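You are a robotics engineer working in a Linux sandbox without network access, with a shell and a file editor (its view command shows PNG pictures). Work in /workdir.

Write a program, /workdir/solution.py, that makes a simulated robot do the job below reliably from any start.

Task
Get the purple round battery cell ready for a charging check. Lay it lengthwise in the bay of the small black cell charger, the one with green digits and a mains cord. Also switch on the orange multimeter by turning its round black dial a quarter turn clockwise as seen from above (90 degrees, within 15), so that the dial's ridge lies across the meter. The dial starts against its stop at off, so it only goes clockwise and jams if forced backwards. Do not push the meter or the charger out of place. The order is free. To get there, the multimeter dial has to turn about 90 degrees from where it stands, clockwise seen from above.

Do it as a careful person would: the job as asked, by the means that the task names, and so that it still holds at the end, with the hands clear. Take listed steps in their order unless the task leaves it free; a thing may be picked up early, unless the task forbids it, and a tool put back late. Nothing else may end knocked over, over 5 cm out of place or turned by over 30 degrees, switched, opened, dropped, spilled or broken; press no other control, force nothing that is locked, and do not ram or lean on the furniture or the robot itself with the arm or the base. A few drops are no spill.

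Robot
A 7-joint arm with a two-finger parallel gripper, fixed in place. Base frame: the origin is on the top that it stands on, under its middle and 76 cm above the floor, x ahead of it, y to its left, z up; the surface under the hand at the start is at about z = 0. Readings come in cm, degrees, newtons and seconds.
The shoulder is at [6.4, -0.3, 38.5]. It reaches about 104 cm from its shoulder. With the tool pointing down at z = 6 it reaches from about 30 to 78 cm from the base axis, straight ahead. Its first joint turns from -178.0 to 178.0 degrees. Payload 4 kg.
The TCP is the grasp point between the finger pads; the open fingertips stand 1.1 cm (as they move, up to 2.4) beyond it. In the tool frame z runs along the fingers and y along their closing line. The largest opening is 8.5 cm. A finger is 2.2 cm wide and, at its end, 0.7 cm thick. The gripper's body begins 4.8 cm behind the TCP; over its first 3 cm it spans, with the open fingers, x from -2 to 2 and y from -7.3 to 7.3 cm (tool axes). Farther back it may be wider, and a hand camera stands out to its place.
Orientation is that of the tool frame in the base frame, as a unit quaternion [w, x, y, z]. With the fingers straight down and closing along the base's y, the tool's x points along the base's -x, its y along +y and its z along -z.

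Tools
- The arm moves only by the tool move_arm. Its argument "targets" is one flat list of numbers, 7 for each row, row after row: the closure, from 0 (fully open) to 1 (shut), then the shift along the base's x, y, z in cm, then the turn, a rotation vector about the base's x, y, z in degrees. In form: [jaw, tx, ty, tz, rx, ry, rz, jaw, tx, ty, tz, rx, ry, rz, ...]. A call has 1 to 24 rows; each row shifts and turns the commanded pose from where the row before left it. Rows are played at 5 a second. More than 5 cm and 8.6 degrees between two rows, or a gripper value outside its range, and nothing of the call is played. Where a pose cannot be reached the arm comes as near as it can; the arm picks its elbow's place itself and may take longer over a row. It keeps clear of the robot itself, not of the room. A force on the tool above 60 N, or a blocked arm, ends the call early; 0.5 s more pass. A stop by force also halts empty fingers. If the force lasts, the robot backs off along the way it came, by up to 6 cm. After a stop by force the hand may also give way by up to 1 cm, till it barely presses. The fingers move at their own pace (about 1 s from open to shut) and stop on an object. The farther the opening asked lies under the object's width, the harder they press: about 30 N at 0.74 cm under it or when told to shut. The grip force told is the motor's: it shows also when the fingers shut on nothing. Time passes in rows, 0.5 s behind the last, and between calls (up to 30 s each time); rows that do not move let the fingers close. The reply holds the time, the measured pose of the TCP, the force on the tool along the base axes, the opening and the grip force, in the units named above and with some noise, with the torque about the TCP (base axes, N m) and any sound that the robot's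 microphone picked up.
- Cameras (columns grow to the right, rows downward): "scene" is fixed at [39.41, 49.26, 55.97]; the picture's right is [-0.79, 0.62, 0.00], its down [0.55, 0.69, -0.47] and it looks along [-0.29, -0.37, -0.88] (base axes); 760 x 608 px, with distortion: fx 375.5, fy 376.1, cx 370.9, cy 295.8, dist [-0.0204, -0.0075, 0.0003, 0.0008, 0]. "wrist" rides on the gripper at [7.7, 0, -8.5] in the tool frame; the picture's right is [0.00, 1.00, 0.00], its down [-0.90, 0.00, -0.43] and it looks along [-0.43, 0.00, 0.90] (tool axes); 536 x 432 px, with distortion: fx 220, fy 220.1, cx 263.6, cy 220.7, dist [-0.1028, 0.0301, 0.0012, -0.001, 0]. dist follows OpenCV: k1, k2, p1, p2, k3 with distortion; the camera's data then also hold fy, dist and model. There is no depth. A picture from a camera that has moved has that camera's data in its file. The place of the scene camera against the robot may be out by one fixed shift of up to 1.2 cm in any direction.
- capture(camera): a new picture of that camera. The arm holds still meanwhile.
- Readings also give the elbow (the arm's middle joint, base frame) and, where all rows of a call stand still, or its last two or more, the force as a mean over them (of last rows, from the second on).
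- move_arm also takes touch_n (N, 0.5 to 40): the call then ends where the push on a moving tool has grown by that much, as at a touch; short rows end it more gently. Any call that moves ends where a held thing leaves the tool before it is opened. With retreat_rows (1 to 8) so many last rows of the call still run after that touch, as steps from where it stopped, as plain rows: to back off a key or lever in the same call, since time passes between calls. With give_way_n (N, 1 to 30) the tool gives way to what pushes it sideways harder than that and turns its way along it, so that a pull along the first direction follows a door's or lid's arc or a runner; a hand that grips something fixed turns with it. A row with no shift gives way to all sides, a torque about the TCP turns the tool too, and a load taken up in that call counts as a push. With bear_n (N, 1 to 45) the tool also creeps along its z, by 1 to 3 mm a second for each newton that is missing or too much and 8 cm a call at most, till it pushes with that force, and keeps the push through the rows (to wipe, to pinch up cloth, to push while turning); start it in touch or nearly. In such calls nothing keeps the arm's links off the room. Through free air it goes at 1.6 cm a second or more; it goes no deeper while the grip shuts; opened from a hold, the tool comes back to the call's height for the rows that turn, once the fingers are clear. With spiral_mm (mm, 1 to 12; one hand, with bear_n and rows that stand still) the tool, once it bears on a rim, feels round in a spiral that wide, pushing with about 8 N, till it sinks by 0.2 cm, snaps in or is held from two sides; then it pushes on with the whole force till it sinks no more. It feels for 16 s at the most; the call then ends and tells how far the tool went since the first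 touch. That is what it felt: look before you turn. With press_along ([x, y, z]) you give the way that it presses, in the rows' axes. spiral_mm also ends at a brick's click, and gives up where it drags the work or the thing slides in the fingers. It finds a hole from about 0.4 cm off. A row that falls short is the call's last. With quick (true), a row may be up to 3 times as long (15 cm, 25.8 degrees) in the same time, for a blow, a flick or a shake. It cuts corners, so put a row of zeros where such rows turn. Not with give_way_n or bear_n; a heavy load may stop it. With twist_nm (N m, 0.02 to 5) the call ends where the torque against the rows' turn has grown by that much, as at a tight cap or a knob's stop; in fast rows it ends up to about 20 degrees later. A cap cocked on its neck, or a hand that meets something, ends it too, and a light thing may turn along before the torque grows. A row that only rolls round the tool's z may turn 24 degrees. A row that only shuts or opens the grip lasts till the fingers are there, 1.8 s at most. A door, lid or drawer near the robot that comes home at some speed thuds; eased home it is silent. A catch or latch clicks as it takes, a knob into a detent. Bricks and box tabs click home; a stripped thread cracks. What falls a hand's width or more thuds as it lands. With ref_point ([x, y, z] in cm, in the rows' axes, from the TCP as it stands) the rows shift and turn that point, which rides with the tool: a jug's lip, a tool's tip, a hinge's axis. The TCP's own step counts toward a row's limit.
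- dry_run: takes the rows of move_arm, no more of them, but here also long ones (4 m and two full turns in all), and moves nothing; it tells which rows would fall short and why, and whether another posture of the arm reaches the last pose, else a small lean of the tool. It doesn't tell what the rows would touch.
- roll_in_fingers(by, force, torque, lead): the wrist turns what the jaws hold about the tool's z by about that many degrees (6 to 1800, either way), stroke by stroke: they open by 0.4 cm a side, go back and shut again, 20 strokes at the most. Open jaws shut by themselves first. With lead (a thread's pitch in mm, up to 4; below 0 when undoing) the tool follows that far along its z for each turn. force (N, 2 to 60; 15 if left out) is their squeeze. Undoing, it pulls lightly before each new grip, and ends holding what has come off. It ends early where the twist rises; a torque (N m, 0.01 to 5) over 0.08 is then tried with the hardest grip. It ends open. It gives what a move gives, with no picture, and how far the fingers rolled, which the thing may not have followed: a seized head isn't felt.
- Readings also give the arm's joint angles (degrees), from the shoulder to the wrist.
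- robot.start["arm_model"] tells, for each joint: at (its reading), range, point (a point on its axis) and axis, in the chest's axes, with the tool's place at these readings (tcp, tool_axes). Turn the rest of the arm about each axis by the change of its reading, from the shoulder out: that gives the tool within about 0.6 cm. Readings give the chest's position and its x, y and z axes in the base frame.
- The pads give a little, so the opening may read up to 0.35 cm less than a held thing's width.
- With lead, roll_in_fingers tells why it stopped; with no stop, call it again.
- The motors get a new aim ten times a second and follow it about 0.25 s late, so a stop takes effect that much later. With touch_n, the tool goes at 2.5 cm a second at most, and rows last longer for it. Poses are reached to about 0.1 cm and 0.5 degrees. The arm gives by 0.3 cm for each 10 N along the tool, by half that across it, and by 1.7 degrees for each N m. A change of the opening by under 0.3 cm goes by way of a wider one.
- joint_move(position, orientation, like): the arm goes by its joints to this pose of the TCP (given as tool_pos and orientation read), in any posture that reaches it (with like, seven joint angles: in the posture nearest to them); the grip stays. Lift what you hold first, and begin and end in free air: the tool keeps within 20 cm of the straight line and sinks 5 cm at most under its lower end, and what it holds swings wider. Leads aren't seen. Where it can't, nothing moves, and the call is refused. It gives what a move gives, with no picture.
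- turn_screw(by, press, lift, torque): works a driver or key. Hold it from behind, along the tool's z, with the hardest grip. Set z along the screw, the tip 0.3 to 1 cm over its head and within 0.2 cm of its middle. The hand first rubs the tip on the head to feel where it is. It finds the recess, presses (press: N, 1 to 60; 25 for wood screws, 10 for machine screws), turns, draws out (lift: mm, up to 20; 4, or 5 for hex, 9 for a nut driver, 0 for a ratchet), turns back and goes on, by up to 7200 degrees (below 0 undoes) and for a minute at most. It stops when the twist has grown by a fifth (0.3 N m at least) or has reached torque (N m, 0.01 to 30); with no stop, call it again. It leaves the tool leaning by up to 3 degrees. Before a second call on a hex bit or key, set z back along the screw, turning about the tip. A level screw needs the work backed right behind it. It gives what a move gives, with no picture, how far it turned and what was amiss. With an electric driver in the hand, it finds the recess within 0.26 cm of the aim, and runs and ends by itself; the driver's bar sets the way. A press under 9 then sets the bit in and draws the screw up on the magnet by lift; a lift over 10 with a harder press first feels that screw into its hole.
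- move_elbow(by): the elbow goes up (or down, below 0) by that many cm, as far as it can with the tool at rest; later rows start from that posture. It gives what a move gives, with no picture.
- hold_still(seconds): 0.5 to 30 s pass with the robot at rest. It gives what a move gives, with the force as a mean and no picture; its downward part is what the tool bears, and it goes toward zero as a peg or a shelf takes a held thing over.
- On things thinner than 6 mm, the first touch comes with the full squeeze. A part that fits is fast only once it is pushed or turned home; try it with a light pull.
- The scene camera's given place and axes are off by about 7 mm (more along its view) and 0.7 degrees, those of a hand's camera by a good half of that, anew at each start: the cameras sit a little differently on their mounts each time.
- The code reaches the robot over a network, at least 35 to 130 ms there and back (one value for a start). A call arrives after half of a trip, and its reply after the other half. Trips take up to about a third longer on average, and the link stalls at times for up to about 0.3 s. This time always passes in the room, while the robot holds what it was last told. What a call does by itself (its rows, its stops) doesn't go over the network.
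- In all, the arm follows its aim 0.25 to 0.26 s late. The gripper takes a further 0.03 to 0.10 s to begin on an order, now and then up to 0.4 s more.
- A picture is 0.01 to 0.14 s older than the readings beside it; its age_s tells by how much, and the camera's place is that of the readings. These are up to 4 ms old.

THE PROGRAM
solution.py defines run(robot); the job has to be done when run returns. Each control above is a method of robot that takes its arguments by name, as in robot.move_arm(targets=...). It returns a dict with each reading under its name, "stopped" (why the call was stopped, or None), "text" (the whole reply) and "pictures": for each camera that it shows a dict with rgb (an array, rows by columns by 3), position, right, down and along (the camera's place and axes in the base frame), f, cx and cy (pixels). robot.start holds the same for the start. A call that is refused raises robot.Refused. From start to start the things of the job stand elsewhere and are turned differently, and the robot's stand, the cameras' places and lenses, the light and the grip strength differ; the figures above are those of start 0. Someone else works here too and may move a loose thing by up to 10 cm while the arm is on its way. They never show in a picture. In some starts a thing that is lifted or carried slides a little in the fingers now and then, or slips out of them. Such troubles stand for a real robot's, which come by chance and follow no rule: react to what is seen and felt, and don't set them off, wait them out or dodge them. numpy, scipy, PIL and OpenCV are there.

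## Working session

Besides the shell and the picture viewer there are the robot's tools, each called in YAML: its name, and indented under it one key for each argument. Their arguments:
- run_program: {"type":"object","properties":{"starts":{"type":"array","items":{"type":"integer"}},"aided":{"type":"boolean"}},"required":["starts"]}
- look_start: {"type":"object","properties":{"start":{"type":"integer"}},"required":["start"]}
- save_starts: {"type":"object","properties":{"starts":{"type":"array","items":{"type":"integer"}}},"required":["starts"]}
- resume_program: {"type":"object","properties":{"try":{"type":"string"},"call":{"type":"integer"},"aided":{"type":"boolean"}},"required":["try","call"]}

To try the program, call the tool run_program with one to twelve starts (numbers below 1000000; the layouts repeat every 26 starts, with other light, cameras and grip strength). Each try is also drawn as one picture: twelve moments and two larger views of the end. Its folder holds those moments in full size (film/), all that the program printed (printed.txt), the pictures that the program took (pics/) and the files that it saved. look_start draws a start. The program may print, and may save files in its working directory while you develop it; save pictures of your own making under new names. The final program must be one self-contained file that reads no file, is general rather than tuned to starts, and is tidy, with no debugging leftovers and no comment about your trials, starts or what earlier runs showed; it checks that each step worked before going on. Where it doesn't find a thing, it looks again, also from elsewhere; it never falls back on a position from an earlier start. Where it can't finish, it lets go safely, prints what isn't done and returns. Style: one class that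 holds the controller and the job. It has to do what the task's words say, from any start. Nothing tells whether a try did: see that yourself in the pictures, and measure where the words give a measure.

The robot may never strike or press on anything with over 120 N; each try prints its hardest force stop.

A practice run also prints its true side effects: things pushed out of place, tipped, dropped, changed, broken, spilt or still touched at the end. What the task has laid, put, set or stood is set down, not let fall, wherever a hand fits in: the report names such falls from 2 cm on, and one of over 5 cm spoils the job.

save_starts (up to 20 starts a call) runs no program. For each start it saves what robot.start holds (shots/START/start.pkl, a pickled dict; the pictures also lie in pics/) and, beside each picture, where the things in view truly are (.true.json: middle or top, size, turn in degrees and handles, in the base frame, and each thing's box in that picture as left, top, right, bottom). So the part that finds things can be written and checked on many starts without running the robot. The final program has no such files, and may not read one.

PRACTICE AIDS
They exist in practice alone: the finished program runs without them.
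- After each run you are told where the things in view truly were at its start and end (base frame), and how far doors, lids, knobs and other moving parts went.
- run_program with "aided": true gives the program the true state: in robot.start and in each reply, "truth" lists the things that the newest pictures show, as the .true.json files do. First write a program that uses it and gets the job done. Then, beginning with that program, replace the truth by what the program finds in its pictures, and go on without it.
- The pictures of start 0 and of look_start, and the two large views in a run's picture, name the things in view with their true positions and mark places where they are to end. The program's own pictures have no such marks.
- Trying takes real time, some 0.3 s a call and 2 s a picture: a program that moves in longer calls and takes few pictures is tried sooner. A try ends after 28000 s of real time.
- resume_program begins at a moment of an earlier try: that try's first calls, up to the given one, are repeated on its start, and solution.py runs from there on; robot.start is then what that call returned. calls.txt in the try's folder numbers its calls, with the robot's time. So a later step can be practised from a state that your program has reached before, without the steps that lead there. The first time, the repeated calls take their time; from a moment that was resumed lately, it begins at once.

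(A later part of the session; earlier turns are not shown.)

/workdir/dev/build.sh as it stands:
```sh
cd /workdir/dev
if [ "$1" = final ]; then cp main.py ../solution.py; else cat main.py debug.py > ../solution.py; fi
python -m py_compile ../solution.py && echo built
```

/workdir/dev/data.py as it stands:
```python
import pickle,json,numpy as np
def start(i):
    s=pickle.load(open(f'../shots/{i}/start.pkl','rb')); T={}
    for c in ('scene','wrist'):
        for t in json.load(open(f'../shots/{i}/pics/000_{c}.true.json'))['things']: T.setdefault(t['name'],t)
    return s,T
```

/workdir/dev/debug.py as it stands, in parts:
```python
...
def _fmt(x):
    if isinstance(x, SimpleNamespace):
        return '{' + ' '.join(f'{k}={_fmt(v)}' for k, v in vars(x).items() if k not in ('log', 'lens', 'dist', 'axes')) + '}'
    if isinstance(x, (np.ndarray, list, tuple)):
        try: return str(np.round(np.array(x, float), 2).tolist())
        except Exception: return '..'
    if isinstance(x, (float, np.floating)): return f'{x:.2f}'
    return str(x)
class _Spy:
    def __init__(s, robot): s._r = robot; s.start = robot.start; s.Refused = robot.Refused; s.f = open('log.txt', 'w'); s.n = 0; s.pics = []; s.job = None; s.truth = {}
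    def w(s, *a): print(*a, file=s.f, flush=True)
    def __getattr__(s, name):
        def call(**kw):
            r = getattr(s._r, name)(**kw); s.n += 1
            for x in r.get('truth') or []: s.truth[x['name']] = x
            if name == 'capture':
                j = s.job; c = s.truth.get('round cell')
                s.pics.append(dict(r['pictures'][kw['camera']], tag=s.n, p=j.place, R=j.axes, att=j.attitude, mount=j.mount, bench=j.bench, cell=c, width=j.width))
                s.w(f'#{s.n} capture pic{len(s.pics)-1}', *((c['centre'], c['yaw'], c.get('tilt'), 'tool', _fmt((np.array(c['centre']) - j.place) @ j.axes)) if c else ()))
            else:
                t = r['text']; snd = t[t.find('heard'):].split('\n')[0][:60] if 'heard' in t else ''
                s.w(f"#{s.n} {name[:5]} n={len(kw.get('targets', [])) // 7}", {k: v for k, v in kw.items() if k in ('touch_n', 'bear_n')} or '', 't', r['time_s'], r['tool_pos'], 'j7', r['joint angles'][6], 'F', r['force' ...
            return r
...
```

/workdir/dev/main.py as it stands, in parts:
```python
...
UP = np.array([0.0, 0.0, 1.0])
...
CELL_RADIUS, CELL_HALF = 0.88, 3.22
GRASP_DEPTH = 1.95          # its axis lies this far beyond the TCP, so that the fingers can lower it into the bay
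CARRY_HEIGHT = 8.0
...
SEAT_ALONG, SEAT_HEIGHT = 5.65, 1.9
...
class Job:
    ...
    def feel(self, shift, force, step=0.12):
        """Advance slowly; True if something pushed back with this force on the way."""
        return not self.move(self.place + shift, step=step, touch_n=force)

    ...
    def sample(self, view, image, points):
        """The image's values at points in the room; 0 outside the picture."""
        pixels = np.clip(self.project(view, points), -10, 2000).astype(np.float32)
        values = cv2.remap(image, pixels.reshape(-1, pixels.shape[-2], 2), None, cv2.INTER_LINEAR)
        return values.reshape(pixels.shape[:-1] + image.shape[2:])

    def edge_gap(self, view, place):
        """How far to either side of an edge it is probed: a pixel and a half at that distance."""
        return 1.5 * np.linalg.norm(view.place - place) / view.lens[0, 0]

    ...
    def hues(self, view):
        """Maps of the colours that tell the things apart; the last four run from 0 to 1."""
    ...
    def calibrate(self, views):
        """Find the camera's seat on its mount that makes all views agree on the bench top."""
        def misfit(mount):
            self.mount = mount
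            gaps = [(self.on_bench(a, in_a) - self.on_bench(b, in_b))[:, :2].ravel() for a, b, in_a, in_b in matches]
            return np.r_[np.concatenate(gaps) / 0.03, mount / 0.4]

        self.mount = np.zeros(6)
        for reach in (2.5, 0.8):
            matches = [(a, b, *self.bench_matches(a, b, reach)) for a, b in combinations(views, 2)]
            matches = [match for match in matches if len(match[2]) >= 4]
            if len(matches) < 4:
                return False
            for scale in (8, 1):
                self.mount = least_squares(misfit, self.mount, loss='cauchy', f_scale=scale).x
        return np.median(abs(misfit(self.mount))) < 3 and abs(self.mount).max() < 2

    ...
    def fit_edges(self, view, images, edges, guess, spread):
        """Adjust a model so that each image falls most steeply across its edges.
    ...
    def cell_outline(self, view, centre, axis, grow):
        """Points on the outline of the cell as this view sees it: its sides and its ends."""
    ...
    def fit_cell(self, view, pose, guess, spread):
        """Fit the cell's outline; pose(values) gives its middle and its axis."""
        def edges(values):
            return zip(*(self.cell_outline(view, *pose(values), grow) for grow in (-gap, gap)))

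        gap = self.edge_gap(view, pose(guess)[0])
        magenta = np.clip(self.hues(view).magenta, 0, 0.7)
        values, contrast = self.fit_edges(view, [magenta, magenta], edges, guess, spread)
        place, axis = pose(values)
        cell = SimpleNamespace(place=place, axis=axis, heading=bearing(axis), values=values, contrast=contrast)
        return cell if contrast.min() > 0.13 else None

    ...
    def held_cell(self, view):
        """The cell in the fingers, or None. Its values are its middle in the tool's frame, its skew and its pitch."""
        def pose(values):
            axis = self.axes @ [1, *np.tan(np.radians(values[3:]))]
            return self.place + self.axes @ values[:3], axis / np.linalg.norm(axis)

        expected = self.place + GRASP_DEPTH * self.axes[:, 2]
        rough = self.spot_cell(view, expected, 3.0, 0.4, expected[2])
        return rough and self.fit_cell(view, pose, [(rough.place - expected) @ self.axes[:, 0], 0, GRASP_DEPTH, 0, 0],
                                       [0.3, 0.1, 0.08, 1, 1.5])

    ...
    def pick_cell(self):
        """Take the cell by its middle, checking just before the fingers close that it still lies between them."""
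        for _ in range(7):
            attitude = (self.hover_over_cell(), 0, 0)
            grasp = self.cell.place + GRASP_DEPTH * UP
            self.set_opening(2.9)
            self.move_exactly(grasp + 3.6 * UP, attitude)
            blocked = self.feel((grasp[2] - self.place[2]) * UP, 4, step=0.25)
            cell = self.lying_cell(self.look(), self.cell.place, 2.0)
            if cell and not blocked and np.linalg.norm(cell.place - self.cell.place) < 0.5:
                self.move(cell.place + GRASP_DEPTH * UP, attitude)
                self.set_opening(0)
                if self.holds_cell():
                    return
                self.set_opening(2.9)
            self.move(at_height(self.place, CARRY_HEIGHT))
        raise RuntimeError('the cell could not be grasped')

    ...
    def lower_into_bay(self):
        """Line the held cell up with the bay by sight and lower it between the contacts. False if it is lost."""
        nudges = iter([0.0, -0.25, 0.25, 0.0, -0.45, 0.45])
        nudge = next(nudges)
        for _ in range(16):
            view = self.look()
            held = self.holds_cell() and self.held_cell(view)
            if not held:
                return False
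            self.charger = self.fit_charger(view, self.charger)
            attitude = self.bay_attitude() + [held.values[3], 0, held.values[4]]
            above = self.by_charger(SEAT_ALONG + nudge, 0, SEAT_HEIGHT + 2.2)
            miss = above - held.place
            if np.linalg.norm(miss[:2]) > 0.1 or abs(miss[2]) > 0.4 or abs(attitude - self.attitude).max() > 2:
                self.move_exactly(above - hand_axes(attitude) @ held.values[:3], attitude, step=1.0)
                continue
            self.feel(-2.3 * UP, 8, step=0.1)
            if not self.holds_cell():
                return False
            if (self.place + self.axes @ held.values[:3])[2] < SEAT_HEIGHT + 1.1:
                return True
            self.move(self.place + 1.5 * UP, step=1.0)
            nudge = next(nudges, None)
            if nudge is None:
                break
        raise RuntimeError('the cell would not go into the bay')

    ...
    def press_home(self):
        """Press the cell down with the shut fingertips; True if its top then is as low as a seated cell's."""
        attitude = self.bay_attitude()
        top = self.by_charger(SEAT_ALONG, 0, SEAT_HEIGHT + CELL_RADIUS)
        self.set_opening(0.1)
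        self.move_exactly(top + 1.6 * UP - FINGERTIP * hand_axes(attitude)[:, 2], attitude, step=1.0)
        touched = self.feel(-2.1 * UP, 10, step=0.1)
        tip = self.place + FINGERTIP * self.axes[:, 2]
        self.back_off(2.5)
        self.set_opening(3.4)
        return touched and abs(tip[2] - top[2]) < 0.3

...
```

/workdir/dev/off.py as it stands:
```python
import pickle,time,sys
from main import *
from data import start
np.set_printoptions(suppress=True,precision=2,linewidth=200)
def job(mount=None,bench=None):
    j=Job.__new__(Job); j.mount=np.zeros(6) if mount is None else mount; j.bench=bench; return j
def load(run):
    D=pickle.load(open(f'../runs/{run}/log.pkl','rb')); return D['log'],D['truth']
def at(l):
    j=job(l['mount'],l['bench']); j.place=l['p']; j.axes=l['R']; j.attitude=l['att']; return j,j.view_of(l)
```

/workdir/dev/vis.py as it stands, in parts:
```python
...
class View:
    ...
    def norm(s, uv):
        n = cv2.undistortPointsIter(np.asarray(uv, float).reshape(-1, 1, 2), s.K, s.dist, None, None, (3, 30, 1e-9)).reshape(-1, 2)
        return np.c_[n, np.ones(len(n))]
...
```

View /workdir/dev/s1.png

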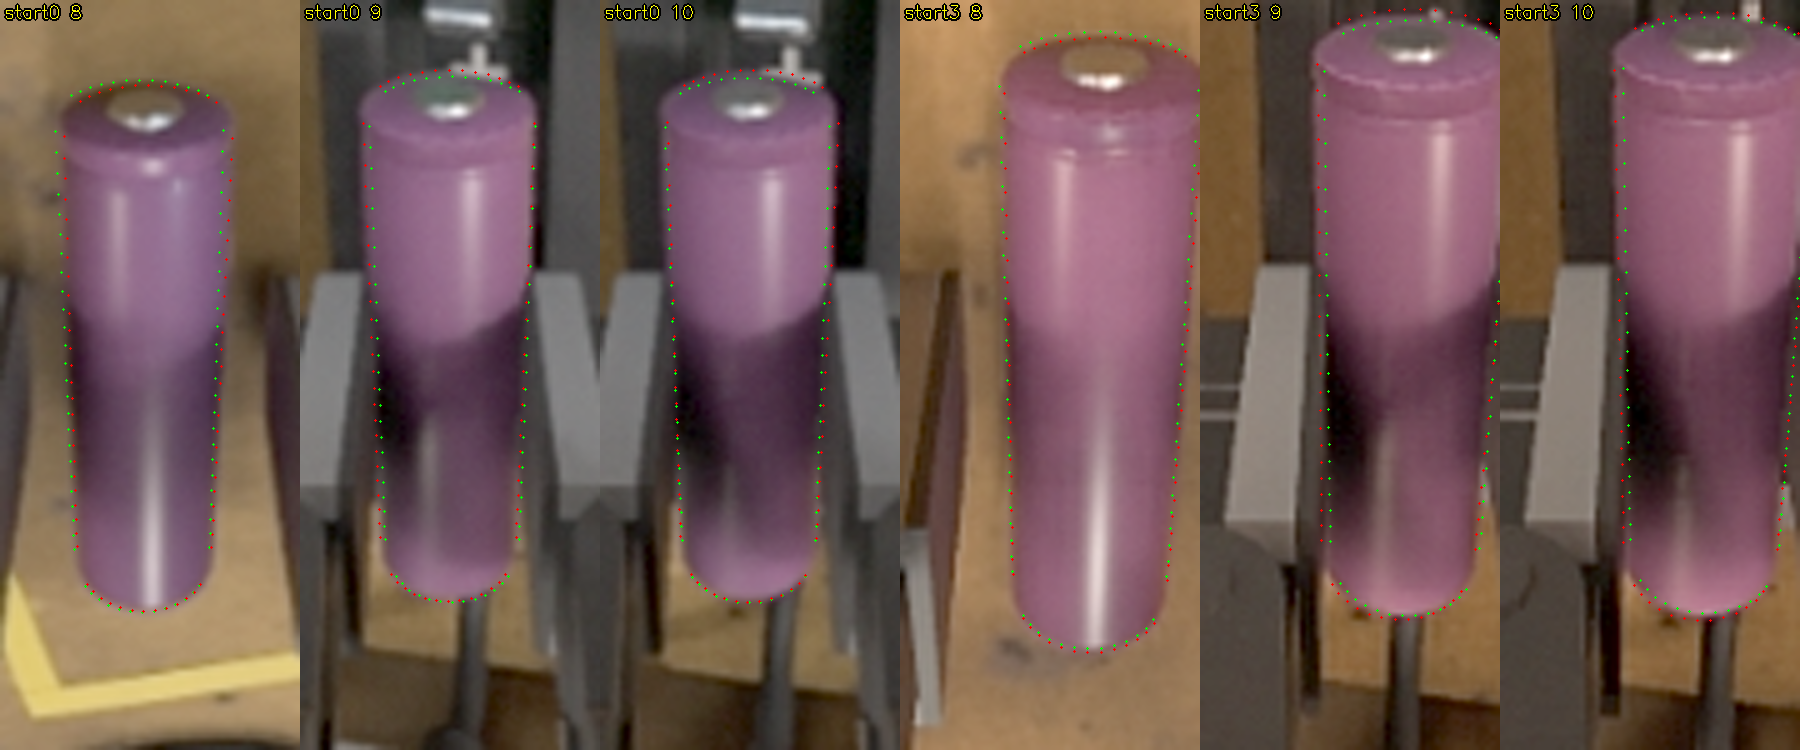

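```bash
cd /workdir/dev; cat > t3.py <<'EOF'
from off import *
import glob,os
runs=sys.argv[1:] 
def feat(j,v,mode):
    h=j.hues(v)
    if mode=='log': return np.clip(h.magenta,0,0.7)
    rgb=np.exp(v.log)-6
    R=rgb[...,0]/np.exp(j.bench[0]); B=rgb[...,2]/np.exp(j.bench[1]); G=rgb[...,1]
    M=(R+0.37*B-1.37*G).astype(np.float32)
    M=cv2.GaussianBlur(M,(0,0),0.6)
    top=np.percentile(M[h.purple>0.9],60)
    return np.clip(M/top,0,1.5 if mode=='lin' else 1)*0.6
for mode in ('log','lin','linc'):
  for sp in ([0.3,0.1,0.3,1,1.5],[0.3,0.1,0.3,1,0.05]):
    E=[]
    for run in runs:
      L,T=load(run)
      for l in L:
        c=l['cell']
        if not c or not 1.4<l['width']<2.1: continue
        j,v=at(l); t=(np.array(c['centre'])-j.place)@j.axes
        if np.linalg.norm(t)>3.5: continue
        def pose(values):
            axis = j.axes @ [1, *np.tan(np.radians(values[3:]))]
            return j.place + j.axes @ values[:3], axis / np.linalg.norm(axis)
        gap=j.edge_gap(v,j.place+2*j.axes[:,2]); f=feat(j,v,mode)
        val,con=j.fit_edges(v,[f,f],lambda x:zip(*(j.cell_outline(v,*pose(x),g) for g in (-gap,gap))),[0,0,2,0,0],sp)
        E.append([*(val[:3]-t),*val[3:],*con])
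    E=np.array(E); print(mode,sp[-1],len(E),'mean',E.mean(0),'sd',E.std(0))
EOF
python t3.py 011_start0 011_start3
```

```text
log 1.5 10 mean [ 0.3  -0.03 -0.47  0.33 -3.45  0.38  0.44] sd [0.05 0.04 0.1  0.21 0.76 0.05 0.02]
log 0.05 10 mean [ 0.18 -0.03 -0.21  0.2  -0.01  0.34  0.43] sd [0.04 0.03 0.06 0.48 0.01 0.05 0.03]
lin 1.5 10 mean [ 0.12 -0.03 -0.13 -0.01 -0.48  0.25  0.41] sd [0.03 0.03 0.04 0.07 0.33 0.02 0.03]
lin 0.05 10 mean [ 0.1  -0.03 -0.1  -0.   -0.    0.25  0.41] sd [0.03 0.03 0.04 0.07 0.01 0.02 0.03]
linc 1.5 10 mean [ 0.14 -0.02 -0.19 -0.01 -0.61  0.24  0.38] sd [0.04 0.04 0.04 0.17 0.25 0.02 0.02]
linc 0.05 10 mean [ 0.12 -0.02 -0.15 -0.01 -0.    0.24  0.38] sd [0.03 0.04 0.04 0.13 0.   0.02 0.02]
```

```bash
cd /workdir/dev; python - <<'EOF'
s=open('main.py').read()
s=s.replace("""        gap = self.edge_gap(view, pose(guess)[0])
        magenta = np.clip(self.hues(view).magenta, 0, 0.7)
        values, contrast = self.fit_edges(view, [magenta, magenta], edges, guess, spread)
""","""        place, axis = pose(np.array(guess, float))
        gap = self.edge_gap(view, place)
        red, green, blue = cv2.split(cv2.GaussianBlur(np.exp(view.log) - 6, (0, 0), 0.6))
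        sleeve = red * np.exp(-self.bench[0]) + 0.37 * blue * np.exp(-self.bench[1]) - 1.37 * green
        usual = np.percentile(self.sample(view, sleeve, place + np.linspace(-3, 3, 25)[:, None] * axis), 75)
        sleeve = 0.6 * np.clip(sleeve / max(usual, 5), 0, 1.5)
        values, contrast = self.fit_edges(view, [sleeve, sleeve], edges, guess, spread)
""")
s=s.replace("return cell if contrast.min() > 0.13 else None","return cell if contrast.min() > 0.1 else None")
s=s.replace("GRASP_DEPTH = 1.95 ","GRASP_DEPTH = 1.75 ")
s=s.replace("[0.3, 0.1, 0.08, 1, 1.5])","[0.3, 0.1, 0.25, 1, 1])")
s=s.replace("mount / 0.4]","mount / [0.4, 0.4, 0.8, 0.4, 0.4, 0.4]]").replace("abs(self.mount).max() < 2","abs(self.mount).max() < 3")
s=s.replace("""            blocked = self.feel((grasp[2] - self.place[2]) * UP, 4, step=0.25)
""","""            self.feel((grasp[2] + 0.1 - self.place[2]) * UP, 4, step=0.25)
            blocked = self.place[2] > grasp[2] + 0.35
""")
s=s.replace("""        touched = self.feel(-2.1 * UP, 10, step=0.1)
""","""        self.feel(-2.6 * UP, 10, step=0.12)
""").replace("return touched and abs(tip[2] - top[2]) < 0.3","return abs(tip[2] - top[2]) < 0.3")
s=s.replace("< SEAT_HEIGHT + 1.1:","< SEAT_HEIGHT + 1.25:")
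open('main.py','w').write(s)
s=open('debug.py').read()
s=s.replace("if r['stopped'] else '', snd)","if r['stopped'] else '', snd, *(('cell', _fmt((np.array(s.truth['round cell']['centre']) - r['tool_pos']) @ Rotation.from_quat(np.roll(r['orientation'], -1)).as_matrix())) if 'round cell' in s.truth and 1.4 < r['grip_width'] < 1.85 and r['finger_force'] > 3 else ()))")
open('debug.py','w').write(s)
EOF
sed -i 's/    def w(s, \*a)/    def w(s, *a)/' debug.py; sh build.sh; python t3.py 011_start0 | head -1
```

```text
built
log 1.5 6 mean [ 0.32 -0.   -0.5   0.38 -3.73  0.34  0.42] sd [0.05 0.02 0.11 0.19 0.84 0.01 0.01]
```

run_program:
  starts: [1,2,4,6,7,8]
  aided: true

```text
start 1: the program ran to its end; ended at 170 s after 124 calls; force stops 0; side effects: cell purple is still touched; picture: runs/012_start1/film.png
truly, at the start (base frame, cm): round cell middle [44.9, 21.1, 0.9], turned 127.0 degrees; cell charger bay top [29.5, 53.1, 1.0], turned 90.0 degrees; multimeter dial middle [52.9, 11.0, 2.9], turned to -0.0 degrees (shut 0.0, open 180.0); top left small parts cabinet drawer middle [39.4, 55.7, 21.5], slid to 0.0 (shut 0.0, open 12.5); top second small parts cabinet drawer middle [46.3, 55.7, 21.5], slid to 0.0 (shut 0.0, open 12.5); second left small parts cabinet drawer middle [39.4, 55.7, 15.2], slid to 0.0 (shut 0.0, open 12.5); top third small parts cabinet drawer middle [53.3, 55.7, 21.5], slid to 0.0 (shut 0.0, open 12.5); second second small parts cabinet drawer middle [46.3, 55.7, 15.2], slid to 0.0 (shut 0.0, open 12.5); second third small parts cabinet drawer middle [53.3, 55.7, 15.2], slid to 0.0 (shut 0.0, open 12.5); third left small parts cabinet drawer middle [39.4, 55.7, 8.9], slid to 0.0 (shut 0.0, open 12.5);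 soldering heat dial middle [27.7, 38.5, 2.4], turned to -100.0 degrees (shut -100.0, open 100.0); soldering iron cord middle [33.5, 30.5, 0.5]; soldering station switch middle [28.0, 33.6, 1.5], turned to -22.0 degrees (shut -22.0, open 22.0); third second small parts cabinet drawer middle [46.3, 55.7, 8.9], slid to 0.0 (shut 0.0, open 12.5); top right small parts cabinet drawer middle [60.2, 55.7, 21.5], slid to 0.0 (shut 0.0, open 12.5); soldering station middle [21.0, 37.0, 4.0], turned 90.0 degrees
truly, at the end (base frame, cm): round cell middle [29.2, 52.7, 5.4], turned 90.0 degrees; cell charger bay top [29.5, 53.1, 1.0], turned 90.0 degrees; multimeter dial middle [52.9, 11.1, 2.9], turned to 89.7 degrees (shut 0.0, open 180.0); cell charger sprung contact middle [29.5, 49.8, 2.0], slid to -0.0 (shut 0.0, open 0.4); cell charger middle [29.5, 51.5, 1.3], turned 0.0 degrees; cell charger cord middle [29.4, 60.9, 1.3]; cell charger plug middle [29.5, 63.8, 7.0], turned 0.0 degrees; third left small parts cabinet drawer middle [39.4, 55.7, 8.9], slid to 0.0 (shut 0.0, open 12.5); bottom left small parts cabinet drawer middle [39.4, 55.7, 2.6], slid to 0.0 (shut 0.0, open 12.5); soldering station cord middle [17.3, 53.7, 0.7]; second left small parts cabinet drawer middle [39.4, 55.7, 15.2], slid to 0.0 (shut 0.0, open 12.5); soldering station plug middle [18.0, 63.8, 7.0], turned 0.0 degrees; soldering heat dial middle [27.7, 38.5, 2.4], turned to -100.0 degrees (shut -100.0, open 100.0); spare phone battery middle [46.3, 55.9, 7.7], turned 180.0 degrees; third second small parts cabinet drawer middle [46.3, 55.7, 8.9], slid to 0.0 (shut 0.0, open 12.5); top left small parts cabinet drawer middle [39.4, 55.7, 21.5], slid to 0.0 (shut 0.0, open 12.5)
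truly, parts that move: multimeter dial turns from 0 (shut) to 180 (open) degrees: -0 at the start, -0 to 90.1 on the way, 89.7 at the end; top left small parts cabinet drawer slides from 0 (shut) to 125 (open) mm: 0 at the start, 0 to 0 on the way, 0 at the end; top second small parts cabinet drawer slides from 0 (shut) to 125 (open) mm: 0 at the start, 0 to 0 on the way, 0 at the end; second left small parts cabinet drawer slides from 0 (shut) to 125 (open) mm: 0 at the start, 0 to 0 on the way, 0 at the end; top third small parts cabinet drawer slides from 0 (shut) to 125 (open) mm: 0 at the start, 0 to 0 on the way, 0 at the end; second second small parts cabinet drawer slides from 0 (shut) to 125 (open) mm: 0 at the start, 0 to 0 on the way, 0 at the end; second third small parts cabinet drawer slides from 0 (shut) to 125 (open) mm: 0 at the start, 0 to 0 on the way, 0 at the end; third left small parts cabinet drawer slides from 0 (shut) to 125 (open) mm: 0 at the start, 0 to 0 on the way, 0 at the end
Not done: the cell is not seated in the charger (the cell would not go into the bay).

start 2: the program ran to its end; ended at 121 s after 81 calls; force stops 0; side effects: none; picture: runs/012_start2/film.png
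truly, at the start (base frame, cm): round cell middle [49.2, 15.4, 0.9], turned 21.0 degrees; cell charger bay top [29.5, 48.1, 1.0], turned 90.0 degrees; multimeter dial middle [52.9, 6.0, 2.9], turned to -0.0 degrees (shut 0.0, open 180.0); test probe middle [49.0, -8.0, 0.5], turned -180.0 degrees; test probe middle [49.0, -15.0, 0.5], turned 180.0 degrees; test lead plug middle [56.7, 6.0, 2.6], turned 90.0 degrees; test lead plug middle [56.7, 7.7, 2.6], turned 90.0 degrees; multimeter middle [52.0, 6.0, 1.3], turned 90.0 degrees; toothbrush middle [38.0, -9.0, 0.8], turned 98.0 degrees; test lead middle [63.4, -6.3, -4.6]; tissue scrap middle [45.7, -28.1, 0.2], its own corners [[46.7, -31.4, 0.1], [47.1, -26.7, 0.5], [44.0, -25.7, 0.1], [43.7, -29.3, 0.2]], 100% lying open; alcohol spray trigger middle [19.0, -13.1, 18.0], turned to -0.0 degrees (shut 0.0, open 20.0); flux brush middle [33.5, -7.0, 0.5], turned 94.0 degrees; flat screwdriver middle [46.6, -34.4, 0.7], turned 115.0 degrees; paper tissue middle [52.9, -34.5, 0.2], its own corners [[60.1, -39.7, 0.0], [55.7, -27.8, 0.0], [48.3, -26.1, 0.3], [51.0, -41.1, 0.9]], 100% lying open; bright round cell middle [40.9, -33.6, 2.5], turned 70.0 degrees
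truly, at the end (base frame, cm): round cell middle [29.4, 48.2, 2.8], turned -90.0 degrees; cell charger bay top [29.4, 48.1, 1.0], turned 90.0 degrees; multimeter dial middle [52.9, 6.1, 2.9], turned to 89.7 degrees (shut 0.0, open 180.0); soldering iron cord middle [33.4, 25.5, 0.5]; soldering station switch middle [28.0, 28.6, 1.5], turned to -22.0 degrees (shut -22.0, open 22.0); soldering heat dial middle [27.7, 33.5, 2.4], turned to -100.0 degrees (shut -100.0, open 100.0); soldering station middle [21.0, 32.0, 4.0], turned 90.0 degrees; soldering iron middle [25.0, 11.4, 2.5], turned -90.0 degrees; cell charger sprung contact middle [29.4, 44.6, 2.0], slid to 0.1 (shut 0.0, open 0.4); soldering iron stand middle [25.0, 10.0, 1.9], turned -90.0 degrees; cell charger middle [29.4, 46.5, 1.3], turned 0.0 degrees; bottom left small parts cabinet drawer middle [39.4, 50.7, 2.6], slid to 0.0 (shut 0.0, open 12.5); third second small parts cabinet drawer middle [46.3, 50.7, 8.9], slid to 0.0 (shut 0.0, open 12.5); second second small parts cabinet drawer middle [46.3, 50.7, 15.2], slid to 0.0 (shut 0.0, open 12.5); top left small parts cabinet drawer middle [39.4, 50.7, 21.5], slid to 0.0 (shut 0.0, open 12.5); multimeter middle [52.0, 6.1, 1.3], turned 90.0 degrees
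truly, parts that move: multimeter dial turns from 0 (shut) to 180 (open) degrees: -0 at the start, -0.9 to 90.2 on the way, 89.7 at the end; alcohol spray trigger turns from 0 (shut) to 20 (open) degrees: -0 at the start, -0 to -0 on the way, -0 at the end; top second small parts cabinet drawer slides from 0 (shut) to 125 (open) mm: 0 at the start, 0 to 0 on the way, 0 at the end; top left small parts cabinet drawer slides from 0 (shut) to 125 (open) mm: 0 at the start, 0 to 0 on the way, 0 at the end; top third small parts cabinet drawer slides from 0 (shut) to 125 (open) mm: 0 at the start, 0 to 0 on the way, 0 at the end; soldering station switch turns from -22 (shut) to 22 (open) degrees: -22 at the start, -22 to -22 on the way, -22 at the end; soldering heat dial turns from -100 (shut) to 100 (open) degrees: -100 at the start, -100 to -100 on the way, -100 at the end; top right small parts cabinet drawer slides from 0 (shut) to 125 (open) mm: 0 at the start, 0 to 0 on the way, 0 at the end
Not done: the cell is not seated in the charger (the cell is not seated).

start 4: the program ran to its end; ended at 115 s after 72 calls; force stops 0; side effects: none; picture: runs/012_start4/film.png
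truly, at the start (base frame, cm): round cell middle [49.7, 13.2, 0.9], turned -156.0 degrees; cell charger bay top [29.5, 48.1, 1.0], turned 90.0 degrees; multimeter dial middle [52.9, 6.0, 2.9], turned to -0.0 degrees (shut 0.0, open 180.0); test probe middle [49.0, -15.0, 0.5], turned 180.0 degrees; test probe middle [49.0, -8.0, 0.5], turned -180.0 degrees; toothbrush middle [38.0, -9.0, 0.8], turned 98.0 degrees; test lead plug middle [56.7, 6.0, 2.6], turned 90.0 degrees; tissue scrap middle [45.7, -28.1, 0.2], its own corners [[46.7, -31.4, 0.1], [47.1, -26.7, 0.5], [44.0, -25.7, 0.1], [43.7, -29.3, 0.2]], 100% lying open; test lead plug middle [56.7, 7.7, 2.6], turned 90.0 degrees; multimeter middle [52.0, 6.0, 1.3], turned 90.0 degrees; flux brush middle [33.5, -7.0, 0.5], turned 94.0 degrees; flat screwdriver middle [46.6, -34.4, 0.7], turned 115.0 degrees; bright round cell middle [40.9, -33.6, 2.5], turned 70.0 degrees; card reader case lid middle [40.8, -32.5, 1.5], turned 117.0 degrees; enamel wire middle [42.0, -34.2, 2.2]; paper tissue middle [52.9, -34.5, 0.2], its own corners [[60.1, -39.7, 0.0], [55.7, -27.8, 0.0], [48.3, -26.1, 0.3], [51.0, -41.1, 0.9]], 100% lying open
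truly, at the end (base frame, cm): round cell middle [29.3, 48.2, 2.7], turned -91.0 degrees; cell charger bay top [29.3, 48.1, 1.0], turned 89.0 degrees; multimeter dial middle [52.9, 6.0, 2.9], turned to 89.9 degrees (shut 0.0, open 180.0); soldering iron cord middle [33.4, 25.5, 0.5]; soldering station switch middle [28.0, 28.6, 1.5], turned to -22.0 degrees (shut -22.0, open 22.0); soldering heat dial middle [27.7, 33.5, 2.4], turned to -100.0 degrees (shut -100.0, open 100.0); soldering station middle [21.0, 32.0, 4.0], turned 90.0 degrees; soldering iron middle [25.0, 11.4, 2.5], turned -90.0 degrees; soldering iron stand middle [25.0, 10.0, 1.9], turned -90.0 degrees; cell charger middle [29.3, 46.5, 1.3], turned -1.0 degrees; third left small parts cabinet drawer middle [39.4, 50.7, 8.9], slid to 0.0 (shut 0.0, open 12.5); bottom left small parts cabinet drawer middle [39.4, 50.7, 2.6], slid to 0.0 (shut 0.0, open 12.5); third second small parts cabinet drawer middle [46.3, 50.7, 8.9], slid to 0.0 (shut 0.0, open 12.5); top left small parts cabinet drawer middle [39.4, 50.7, 21.5], slid to 0.0 (shut 0.0, open 12.5); multimeter middle [52.0, 6.0, 1.3], turned 90.0 degrees; bottom second small parts cabinet drawer middle [46.3, 50.7, 2.6], slid to 0.0 (shut 0.0, open 12.5)
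truly, parts that move: multimeter dial turns from 0 (shut) to 180 (open) degrees: -0 at the start, -0.1 to 89.9 on the way, 89.9 at the end; top second small parts cabinet drawer slides from 0 (shut) to 125 (open) mm: 0 at the start, 0 to 0 on the way, 0 at the end; top left small parts cabinet drawer slides from 0 (shut) to 125 (open) mm: 0 at the start, 0 to 0 on the way, 0 at the end; top third small parts cabinet drawer slides from 0 (shut) to 125 (open) mm: 0 at the start, 0 to 0 on the way, 0 at the end; soldering station switch turns from -22 (shut) to 22 (open) degrees: -22 at the start, -22 to -22 on the way, -22 at the end; soldering heat dial turns from -100 (shut) to 100 (open) degrees: -100 at the start, -100 to -100 on the way, -100 at the end; top right small parts cabinet drawer slides from 0 (shut) to 125 (open) mm: 0 at the start, 0 to 0 on the way, 0 at the end; second second small parts cabinet drawer slides from 0 (shut) to 125 (open) mm: 0 at the start, 0 to 0 on the way, 0 at the end
Not done: the cell is not seated in the charger (the cell is not seated).

start 6: the program ran to its end; ended at 143 s after 93 calls; force stops 0; side effects: none; picture: runs/012_start6/film.png
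truly, at the start (base frame, cm): round cell middle [60.4, 18.1, 0.9], turned 178.0 degrees; cell charger bay top [29.5, 53.1, 1.0], turned 90.0 degrees; multimeter dial middle [52.9, 11.0, 2.9], turned to -0.0 degrees (shut 0.0, open 180.0); top left small parts cabinet drawer middle [39.4, 55.7, 21.5], slid to 0.0 (shut 0.0, open 12.5); top second small parts cabinet drawer middle [46.3, 55.7, 21.5], slid to 0.0 (shut 0.0, open 12.5); second left small parts cabinet drawer middle [39.4, 55.7, 15.2], slid to 0.0 (shut 0.0, open 12.5); soldering station middle [21.0, 37.0, 4.0], turned 90.0 degrees; second second small parts cabinet drawer middle [46.3, 55.7, 15.2], slid to 0.0 (shut 0.0, open 12.5); top third small parts cabinet drawer middle [53.3, 55.7, 21.5], slid to 0.0 (shut 0.0, open 12.5); soldering heat dial middle [27.7, 38.5, 2.4], turned to -100.0 degrees (shut -100.0, open 100.0); third left small parts cabinet drawer middle [39.4, 55.7, 8.9], slid to 0.0 (shut 0.0, open 12.5); soldering iron cord middle [33.4, 30.5, 0.5]; second third small parts cabinet drawer middle [53.3, 55.7, 15.2], slid to 0.0 (shut 0.0, open 12.5); third second small parts cabinet drawer middle [46.3, 55.7, 8.9], slid to 0.0 (shut 0.0, open 12.5); cell charger middle [29.5, 51.5, 1.3], turned 0.0 degrees; soldering iron middle [25.0, 16.4, 2.5], turned -90.0 degrees
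truly, at the end (base frame, cm): round cell middle [29.4, 53.2, 2.7], turned -91.0 degrees; multimeter dial middle [52.9, 11.0, 2.9], turned to 89.5 degrees (shut 0.0, open 180.0); soldering iron cord middle [33.4, 30.5, 0.5]; soldering station switch middle [28.0, 33.6, 1.5], turned to -22.0 degrees (shut -22.0, open 22.0); soldering heat dial middle [27.7, 38.5, 2.4], turned to -100.0 degrees (shut -100.0, open 100.0); soldering station middle [21.0, 37.0, 4.0], turned 90.0 degrees; soldering iron middle [25.0, 16.4, 2.5], turned -90.0 degrees; soldering iron stand middle [25.0, 15.0, 1.9], turned -90.0 degrees; cell charger middle [29.3, 51.5, 1.3], turned 0.0 degrees; third left small parts cabinet drawer middle [39.4, 55.7, 8.9], slid to 0.0 (shut 0.0, open 12.5); second left small parts cabinet drawer middle [39.4, 55.7, 15.2], slid to 0.0 (shut 0.0, open 12.5); bottom left small parts cabinet drawer middle [39.4, 55.7, 2.6], slid to 0.0 (shut 0.0, open 12.5); third second small parts cabinet drawer middle [46.3, 55.7, 8.9], slid to 0.0 (shut 0.0, open 12.5); spare phone battery middle [46.3, 55.9, 7.7], turned -180.0 degrees; top left small parts cabinet drawer middle [39.4, 55.7, 21.5], slid to 0.0 (shut 0.0, open 12.5); second second small parts cabinet drawer middle [46.3, 55.7, 15.2], slid to 0.0 (shut 0.0, open 12.5)
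truly, parts that move: multimeter dial turns from 0 (shut) to 180 (open) degrees: -0 at the start, -0.2 to 89.6 on the way, 89.5 at the end; top left small parts cabinet drawer slides from 0 (shut) to 125 (open) mm: 0 at the start, 0 to 0 on the way, 0 at the end; top second small parts cabinet drawer slides from 0 (shut) to 125 (open) mm: 0 at the start, 0 to 0 on the way, 0 at the end; second left small parts cabinet drawer slides from 0 (shut) to 125 (open) mm: 0 at the start, 0 to 0 on the way, 0 at the end; second second small parts cabinet drawer slides from 0 (shut) to 125 (open) mm: 0 at the start, 0 to 0 on the way, 0 at the end; top third small parts cabinet drawer slides from 0 (shut) to 125 (open) mm: 0 at the start, 0 to 0 on the way, 0 at the end; soldering heat dial turns from -100 (shut) to 100 (open) degrees: -100 at the start, -100 to -100 on the way, -100 at the end; third left small parts cabinet drawer slides from 0 (shut) to 125 (open) mm: 0 at the start, 0 to 0 on the way, 0 at the end
Not done: the cell is not seated in the charger (the cell is not seated).

start 7: the program ran to its end; ended at 149 s after 100 calls; force stops 0; side effects: none; picture: runs/012_start7/film.png
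truly, at the start (base frame, cm): round cell middle [60.3, 25.8, 0.9], turned -19.0 degrees; cell charger bay top [29.5, 58.1, 1.0], turned 90.0 degrees; multimeter dial middle [52.9, 16.0, 2.9], turned to -0.0 degrees (shut 0.0, open 180.0); soldering station middle [21.0, 42.0, 4.0], turned 90.0 degrees; top left small parts cabinet drawer middle [39.4, 60.7, 21.5], slid to 0.0 (shut 0.0, open 12.5); soldering heat dial middle [27.7, 43.5, 2.4], turned to -100.0 degrees (shut -100.0, open 100.0); second left small parts cabinet drawer middle [39.4, 60.7, 15.2], slid to 0.0 (shut 0.0, open 12.5); soldering iron middle [25.0, 21.4, 2.5], turned -90.0 degrees; top second small parts cabinet drawer middle [46.3, 60.7, 21.5], slid to 0.0 (shut 0.0, open 12.5); soldering station plug middle [18.0, 68.8, 7.0], turned 0.0 degrees; soldering station cord middle [17.3, 58.7, 0.7]; soldering iron cord middle [33.5, 35.5, 0.5]; cell charger middle [29.5, 56.5, 1.3], turned 0.0 degrees; third left small parts cabinet drawer middle [39.4, 60.7, 8.9], slid to 0.0 (shut 0.0, open 12.5); cell charger plug middle [29.5, 68.8, 7.0], turned 0.0 degrees; second second small parts cabinet drawer middle [46.3, 60.7, 15.2], slid to 0.0 (shut 0.0, open 12.5)
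truly, at the end (base frame, cm): round cell middle [29.3, 58.2, 2.9], turned -90.0 degrees; cell charger bay top [29.3, 58.1, 1.0], turned 89.0 degrees; multimeter dial middle [52.9, 16.1, 2.9], turned to 90.1 degrees (shut 0.0, open 180.0); soldering iron cord middle [33.5, 35.5, 0.5]; soldering station switch middle [28.0, 38.6, 1.5], turned to -22.0 degrees (shut -22.0, open 22.0); soldering heat dial middle [27.7, 43.5, 2.4], turned to -100.0 degrees (shut -100.0, open 100.0); soldering station middle [21.0, 42.0, 4.0], turned 90.0 degrees; soldering iron middle [25.0, 21.4, 2.5], turned -90.0 degrees; soldering iron stand middle [25.0, 20.0, 1.9], turned -90.0 degrees; cell charger middle [29.3, 56.5, 1.3], turned -1.0 degrees; third left small parts cabinet drawer middle [39.4, 60.7, 8.9], slid to 0.0 (shut 0.0, open 12.5); second left small parts cabinet drawer middle [39.4, 60.7, 15.2], slid to 0.0 (shut 0.0, open 12.5); bottom left small parts cabinet drawer middle [39.4, 60.7, 2.6], slid to 0.0 (shut 0.0, open 12.5); third second small parts cabinet drawer middle [46.3, 60.7, 8.9], slid to 0.0 (shut 0.0, open 12.5); spare phone battery middle [46.3, 60.9, 7.7], turned 180.0 degrees; top left small parts cabinet drawer middle [39.4, 60.7, 21.5], slid to 0.0 (shut 0.0, open 12.5)
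truly, parts that move: multimeter dial turns from 0 (shut) to 180 (open) degrees: -0 at the start, -0 to 90.2 on the way, 90.1 at the end; top left small parts cabinet drawer slides from 0 (shut) to 125 (open) mm: 0 at the start, 0 to 0 on the way, 0 at the end; soldering heat dial turns from -100 (shut) to 100 (open) degrees: -100 at the start, -100 to -100 on the way, -100 at the end; second left small parts cabinet drawer slides from 0 (shut) to 125 (open) mm: 0 at the start, 0 to 0 on the way, 0 at the end; top second small parts cabinet drawer slides from 0 (shut) to 125 (open) mm: 0 at the start, 0 to 0 on the way, 0 at the end; third left small parts cabinet drawer slides from 0 (shut) to 125 (open) mm: 0 at the start, 0 to 0 on the way, 0 at the end; second second small parts cabinet drawer slides from 0 (shut) to 125 (open) mm: 0 at the start, 0 to 0 on the way, 0 at the end; alcohol spray trigger turns from 0 (shut) to 20 (open) degrees: -0 at the start, -0 to -0 on the way, -0 at the end
Not done: the cell is not seated in the charger (the cell is not seated).

start 8: the program ran to its end; ended at 135 s after 91 calls; force stops 0; side effects: none; picture: runs/012_start8/film.png
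truly, at the start (base frame, cm): round cell middle [63.4, 20.3, 0.9], turned -73.0 degrees; cell charger bay top [29.5, 48.1, 1.0], turned 90.0 degrees; multimeter dial middle [52.9, 6.0, 2.9], turned to -0.0 degrees (shut 0.0, open 180.0); top second small parts cabinet drawer middle [46.3, 50.7, 21.5], slid to 0.0 (shut 0.0, open 12.5); top left small parts cabinet drawer middle [39.4, 50.7, 21.5], slid to 0.0 (shut 0.0, open 12.5); top third small parts cabinet drawer middle [53.3, 50.7, 21.5], slid to 0.0 (shut 0.0, open 12.5); second second small parts cabinet drawer middle [46.3, 50.7, 15.2], slid to 0.0 (shut 0.0, open 12.5); second left small parts cabinet drawer middle [39.4, 50.7, 15.2], slid to 0.0 (shut 0.0, open 12.5); second third small parts cabinet drawer middle [53.3, 50.7, 15.2], slid to 0.0 (shut 0.0, open 12.5); top right small parts cabinet drawer middle [60.2, 50.7, 21.5], slid to 0.0 (shut 0.0, open 12.5); spare port board middle [53.3, 50.9, 13.9], turned 90.0 degrees; third second small parts cabinet drawer middle [46.3, 50.7, 8.9], slid to 0.0 (shut 0.0, open 12.5); third left small parts cabinet drawer middle [39.4, 50.7, 8.9], slid to 0.0 (shut 0.0, open 12.5); second right small parts cabinet drawer middle [60.2, 50.7, 15.2], slid to 0.0 (shut 0.0, open 12.5); spare phone battery middle [46.3, 50.9, 7.7], turned -180.0 degrees; third third small parts cabinet drawer middle [53.3, 50.7, 8.9], slid to 0.0 (shut 0.0, open 12.5)
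truly, at the end (base frame, cm): round cell middle [29.3, 48.2, 2.8], turned -90.0 degrees; cell charger bay top [29.4, 48.1, 1.0], turned 90.0 degrees; multimeter dial middle [52.9, 6.1, 2.9], turned to 90.1 degrees (shut 0.0, open 180.0); soldering iron cord middle [33.4, 25.5, 0.5]; soldering station switch middle [28.0, 28.6, 1.5], turned to -22.0 degrees (shut -22.0, open 22.0); soldering heat dial middle [27.7, 33.5, 2.4], turned to -100.0 degrees (shut -100.0, open 100.0); soldering station middle [21.0, 32.0, 4.0], turned 90.0 degrees; soldering iron middle [25.0, 11.4, 2.5], turned -90.0 degrees; soldering iron stand middle [25.0, 10.0, 1.9], turned -90.0 degrees; cell charger middle [29.4, 46.4, 1.3], turned 0.0 degrees; third left small parts cabinet drawer middle [39.4, 50.7, 8.9], slid to 0.0 (shut 0.0, open 12.5); second left small parts cabinet drawer middle [39.4, 50.7, 15.2], slid to 0.0 (shut 0.0, open 12.5); bottom left small parts cabinet drawer middle [39.4, 50.7, 2.6], slid to 0.0 (shut 0.0, open 12.5); third second small parts cabinet drawer middle [46.3, 50.7, 8.9], slid to 0.0 (shut 0.0, open 12.5); spare phone battery middle [46.3, 50.9, 7.7], turned -180.0 degrees; second second small parts cabinet drawer middle [46.3, 50.7, 15.2], slid to 0.0 (shut 0.0, open 12.5)
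truly, parts that move: multimeter dial turns from 0 (shut) to 180 (open) degrees: -0 at the start, -0 to 90.1 on the way, 90.1 at the end; top second small parts cabinet drawer slides from 0 (shut) to 125 (open) mm: 0 at the start, 0 to 0 on the way, 0 at the end; top left small parts cabinet drawer slides from 0 (shut) to 125 (open) mm: 0 at the start, 0 to 0 on the way, 0 at the end; top third small parts cabinet drawer slides from 0 (shut) to 125 (open) mm: 0 at the start, 0 to 0 on the way, 0 at the end; second second small parts cabinet drawer slides from 0 (shut) to 125 (open) mm: 0 at the start, 0 to 0 on the way, 0 at the end; second left small parts cabinet drawer slides from 0 (shut) to 125 (open) mm: 0 at the start, 0 to 0 on the way, 0 at the end; second third small parts cabinet drawer slides from 0 (shut) to 125 (open) mm: 0 at the start, 0 to 0 on the way, 0 at the end; top right small parts cabinet drawer slides from 0 (shut) to 125 (open) mm: 0 at the start, 0 to 0 on the way, 0 at the end
Not done: the cell is not seated in the charger (the cell is not seated).
```

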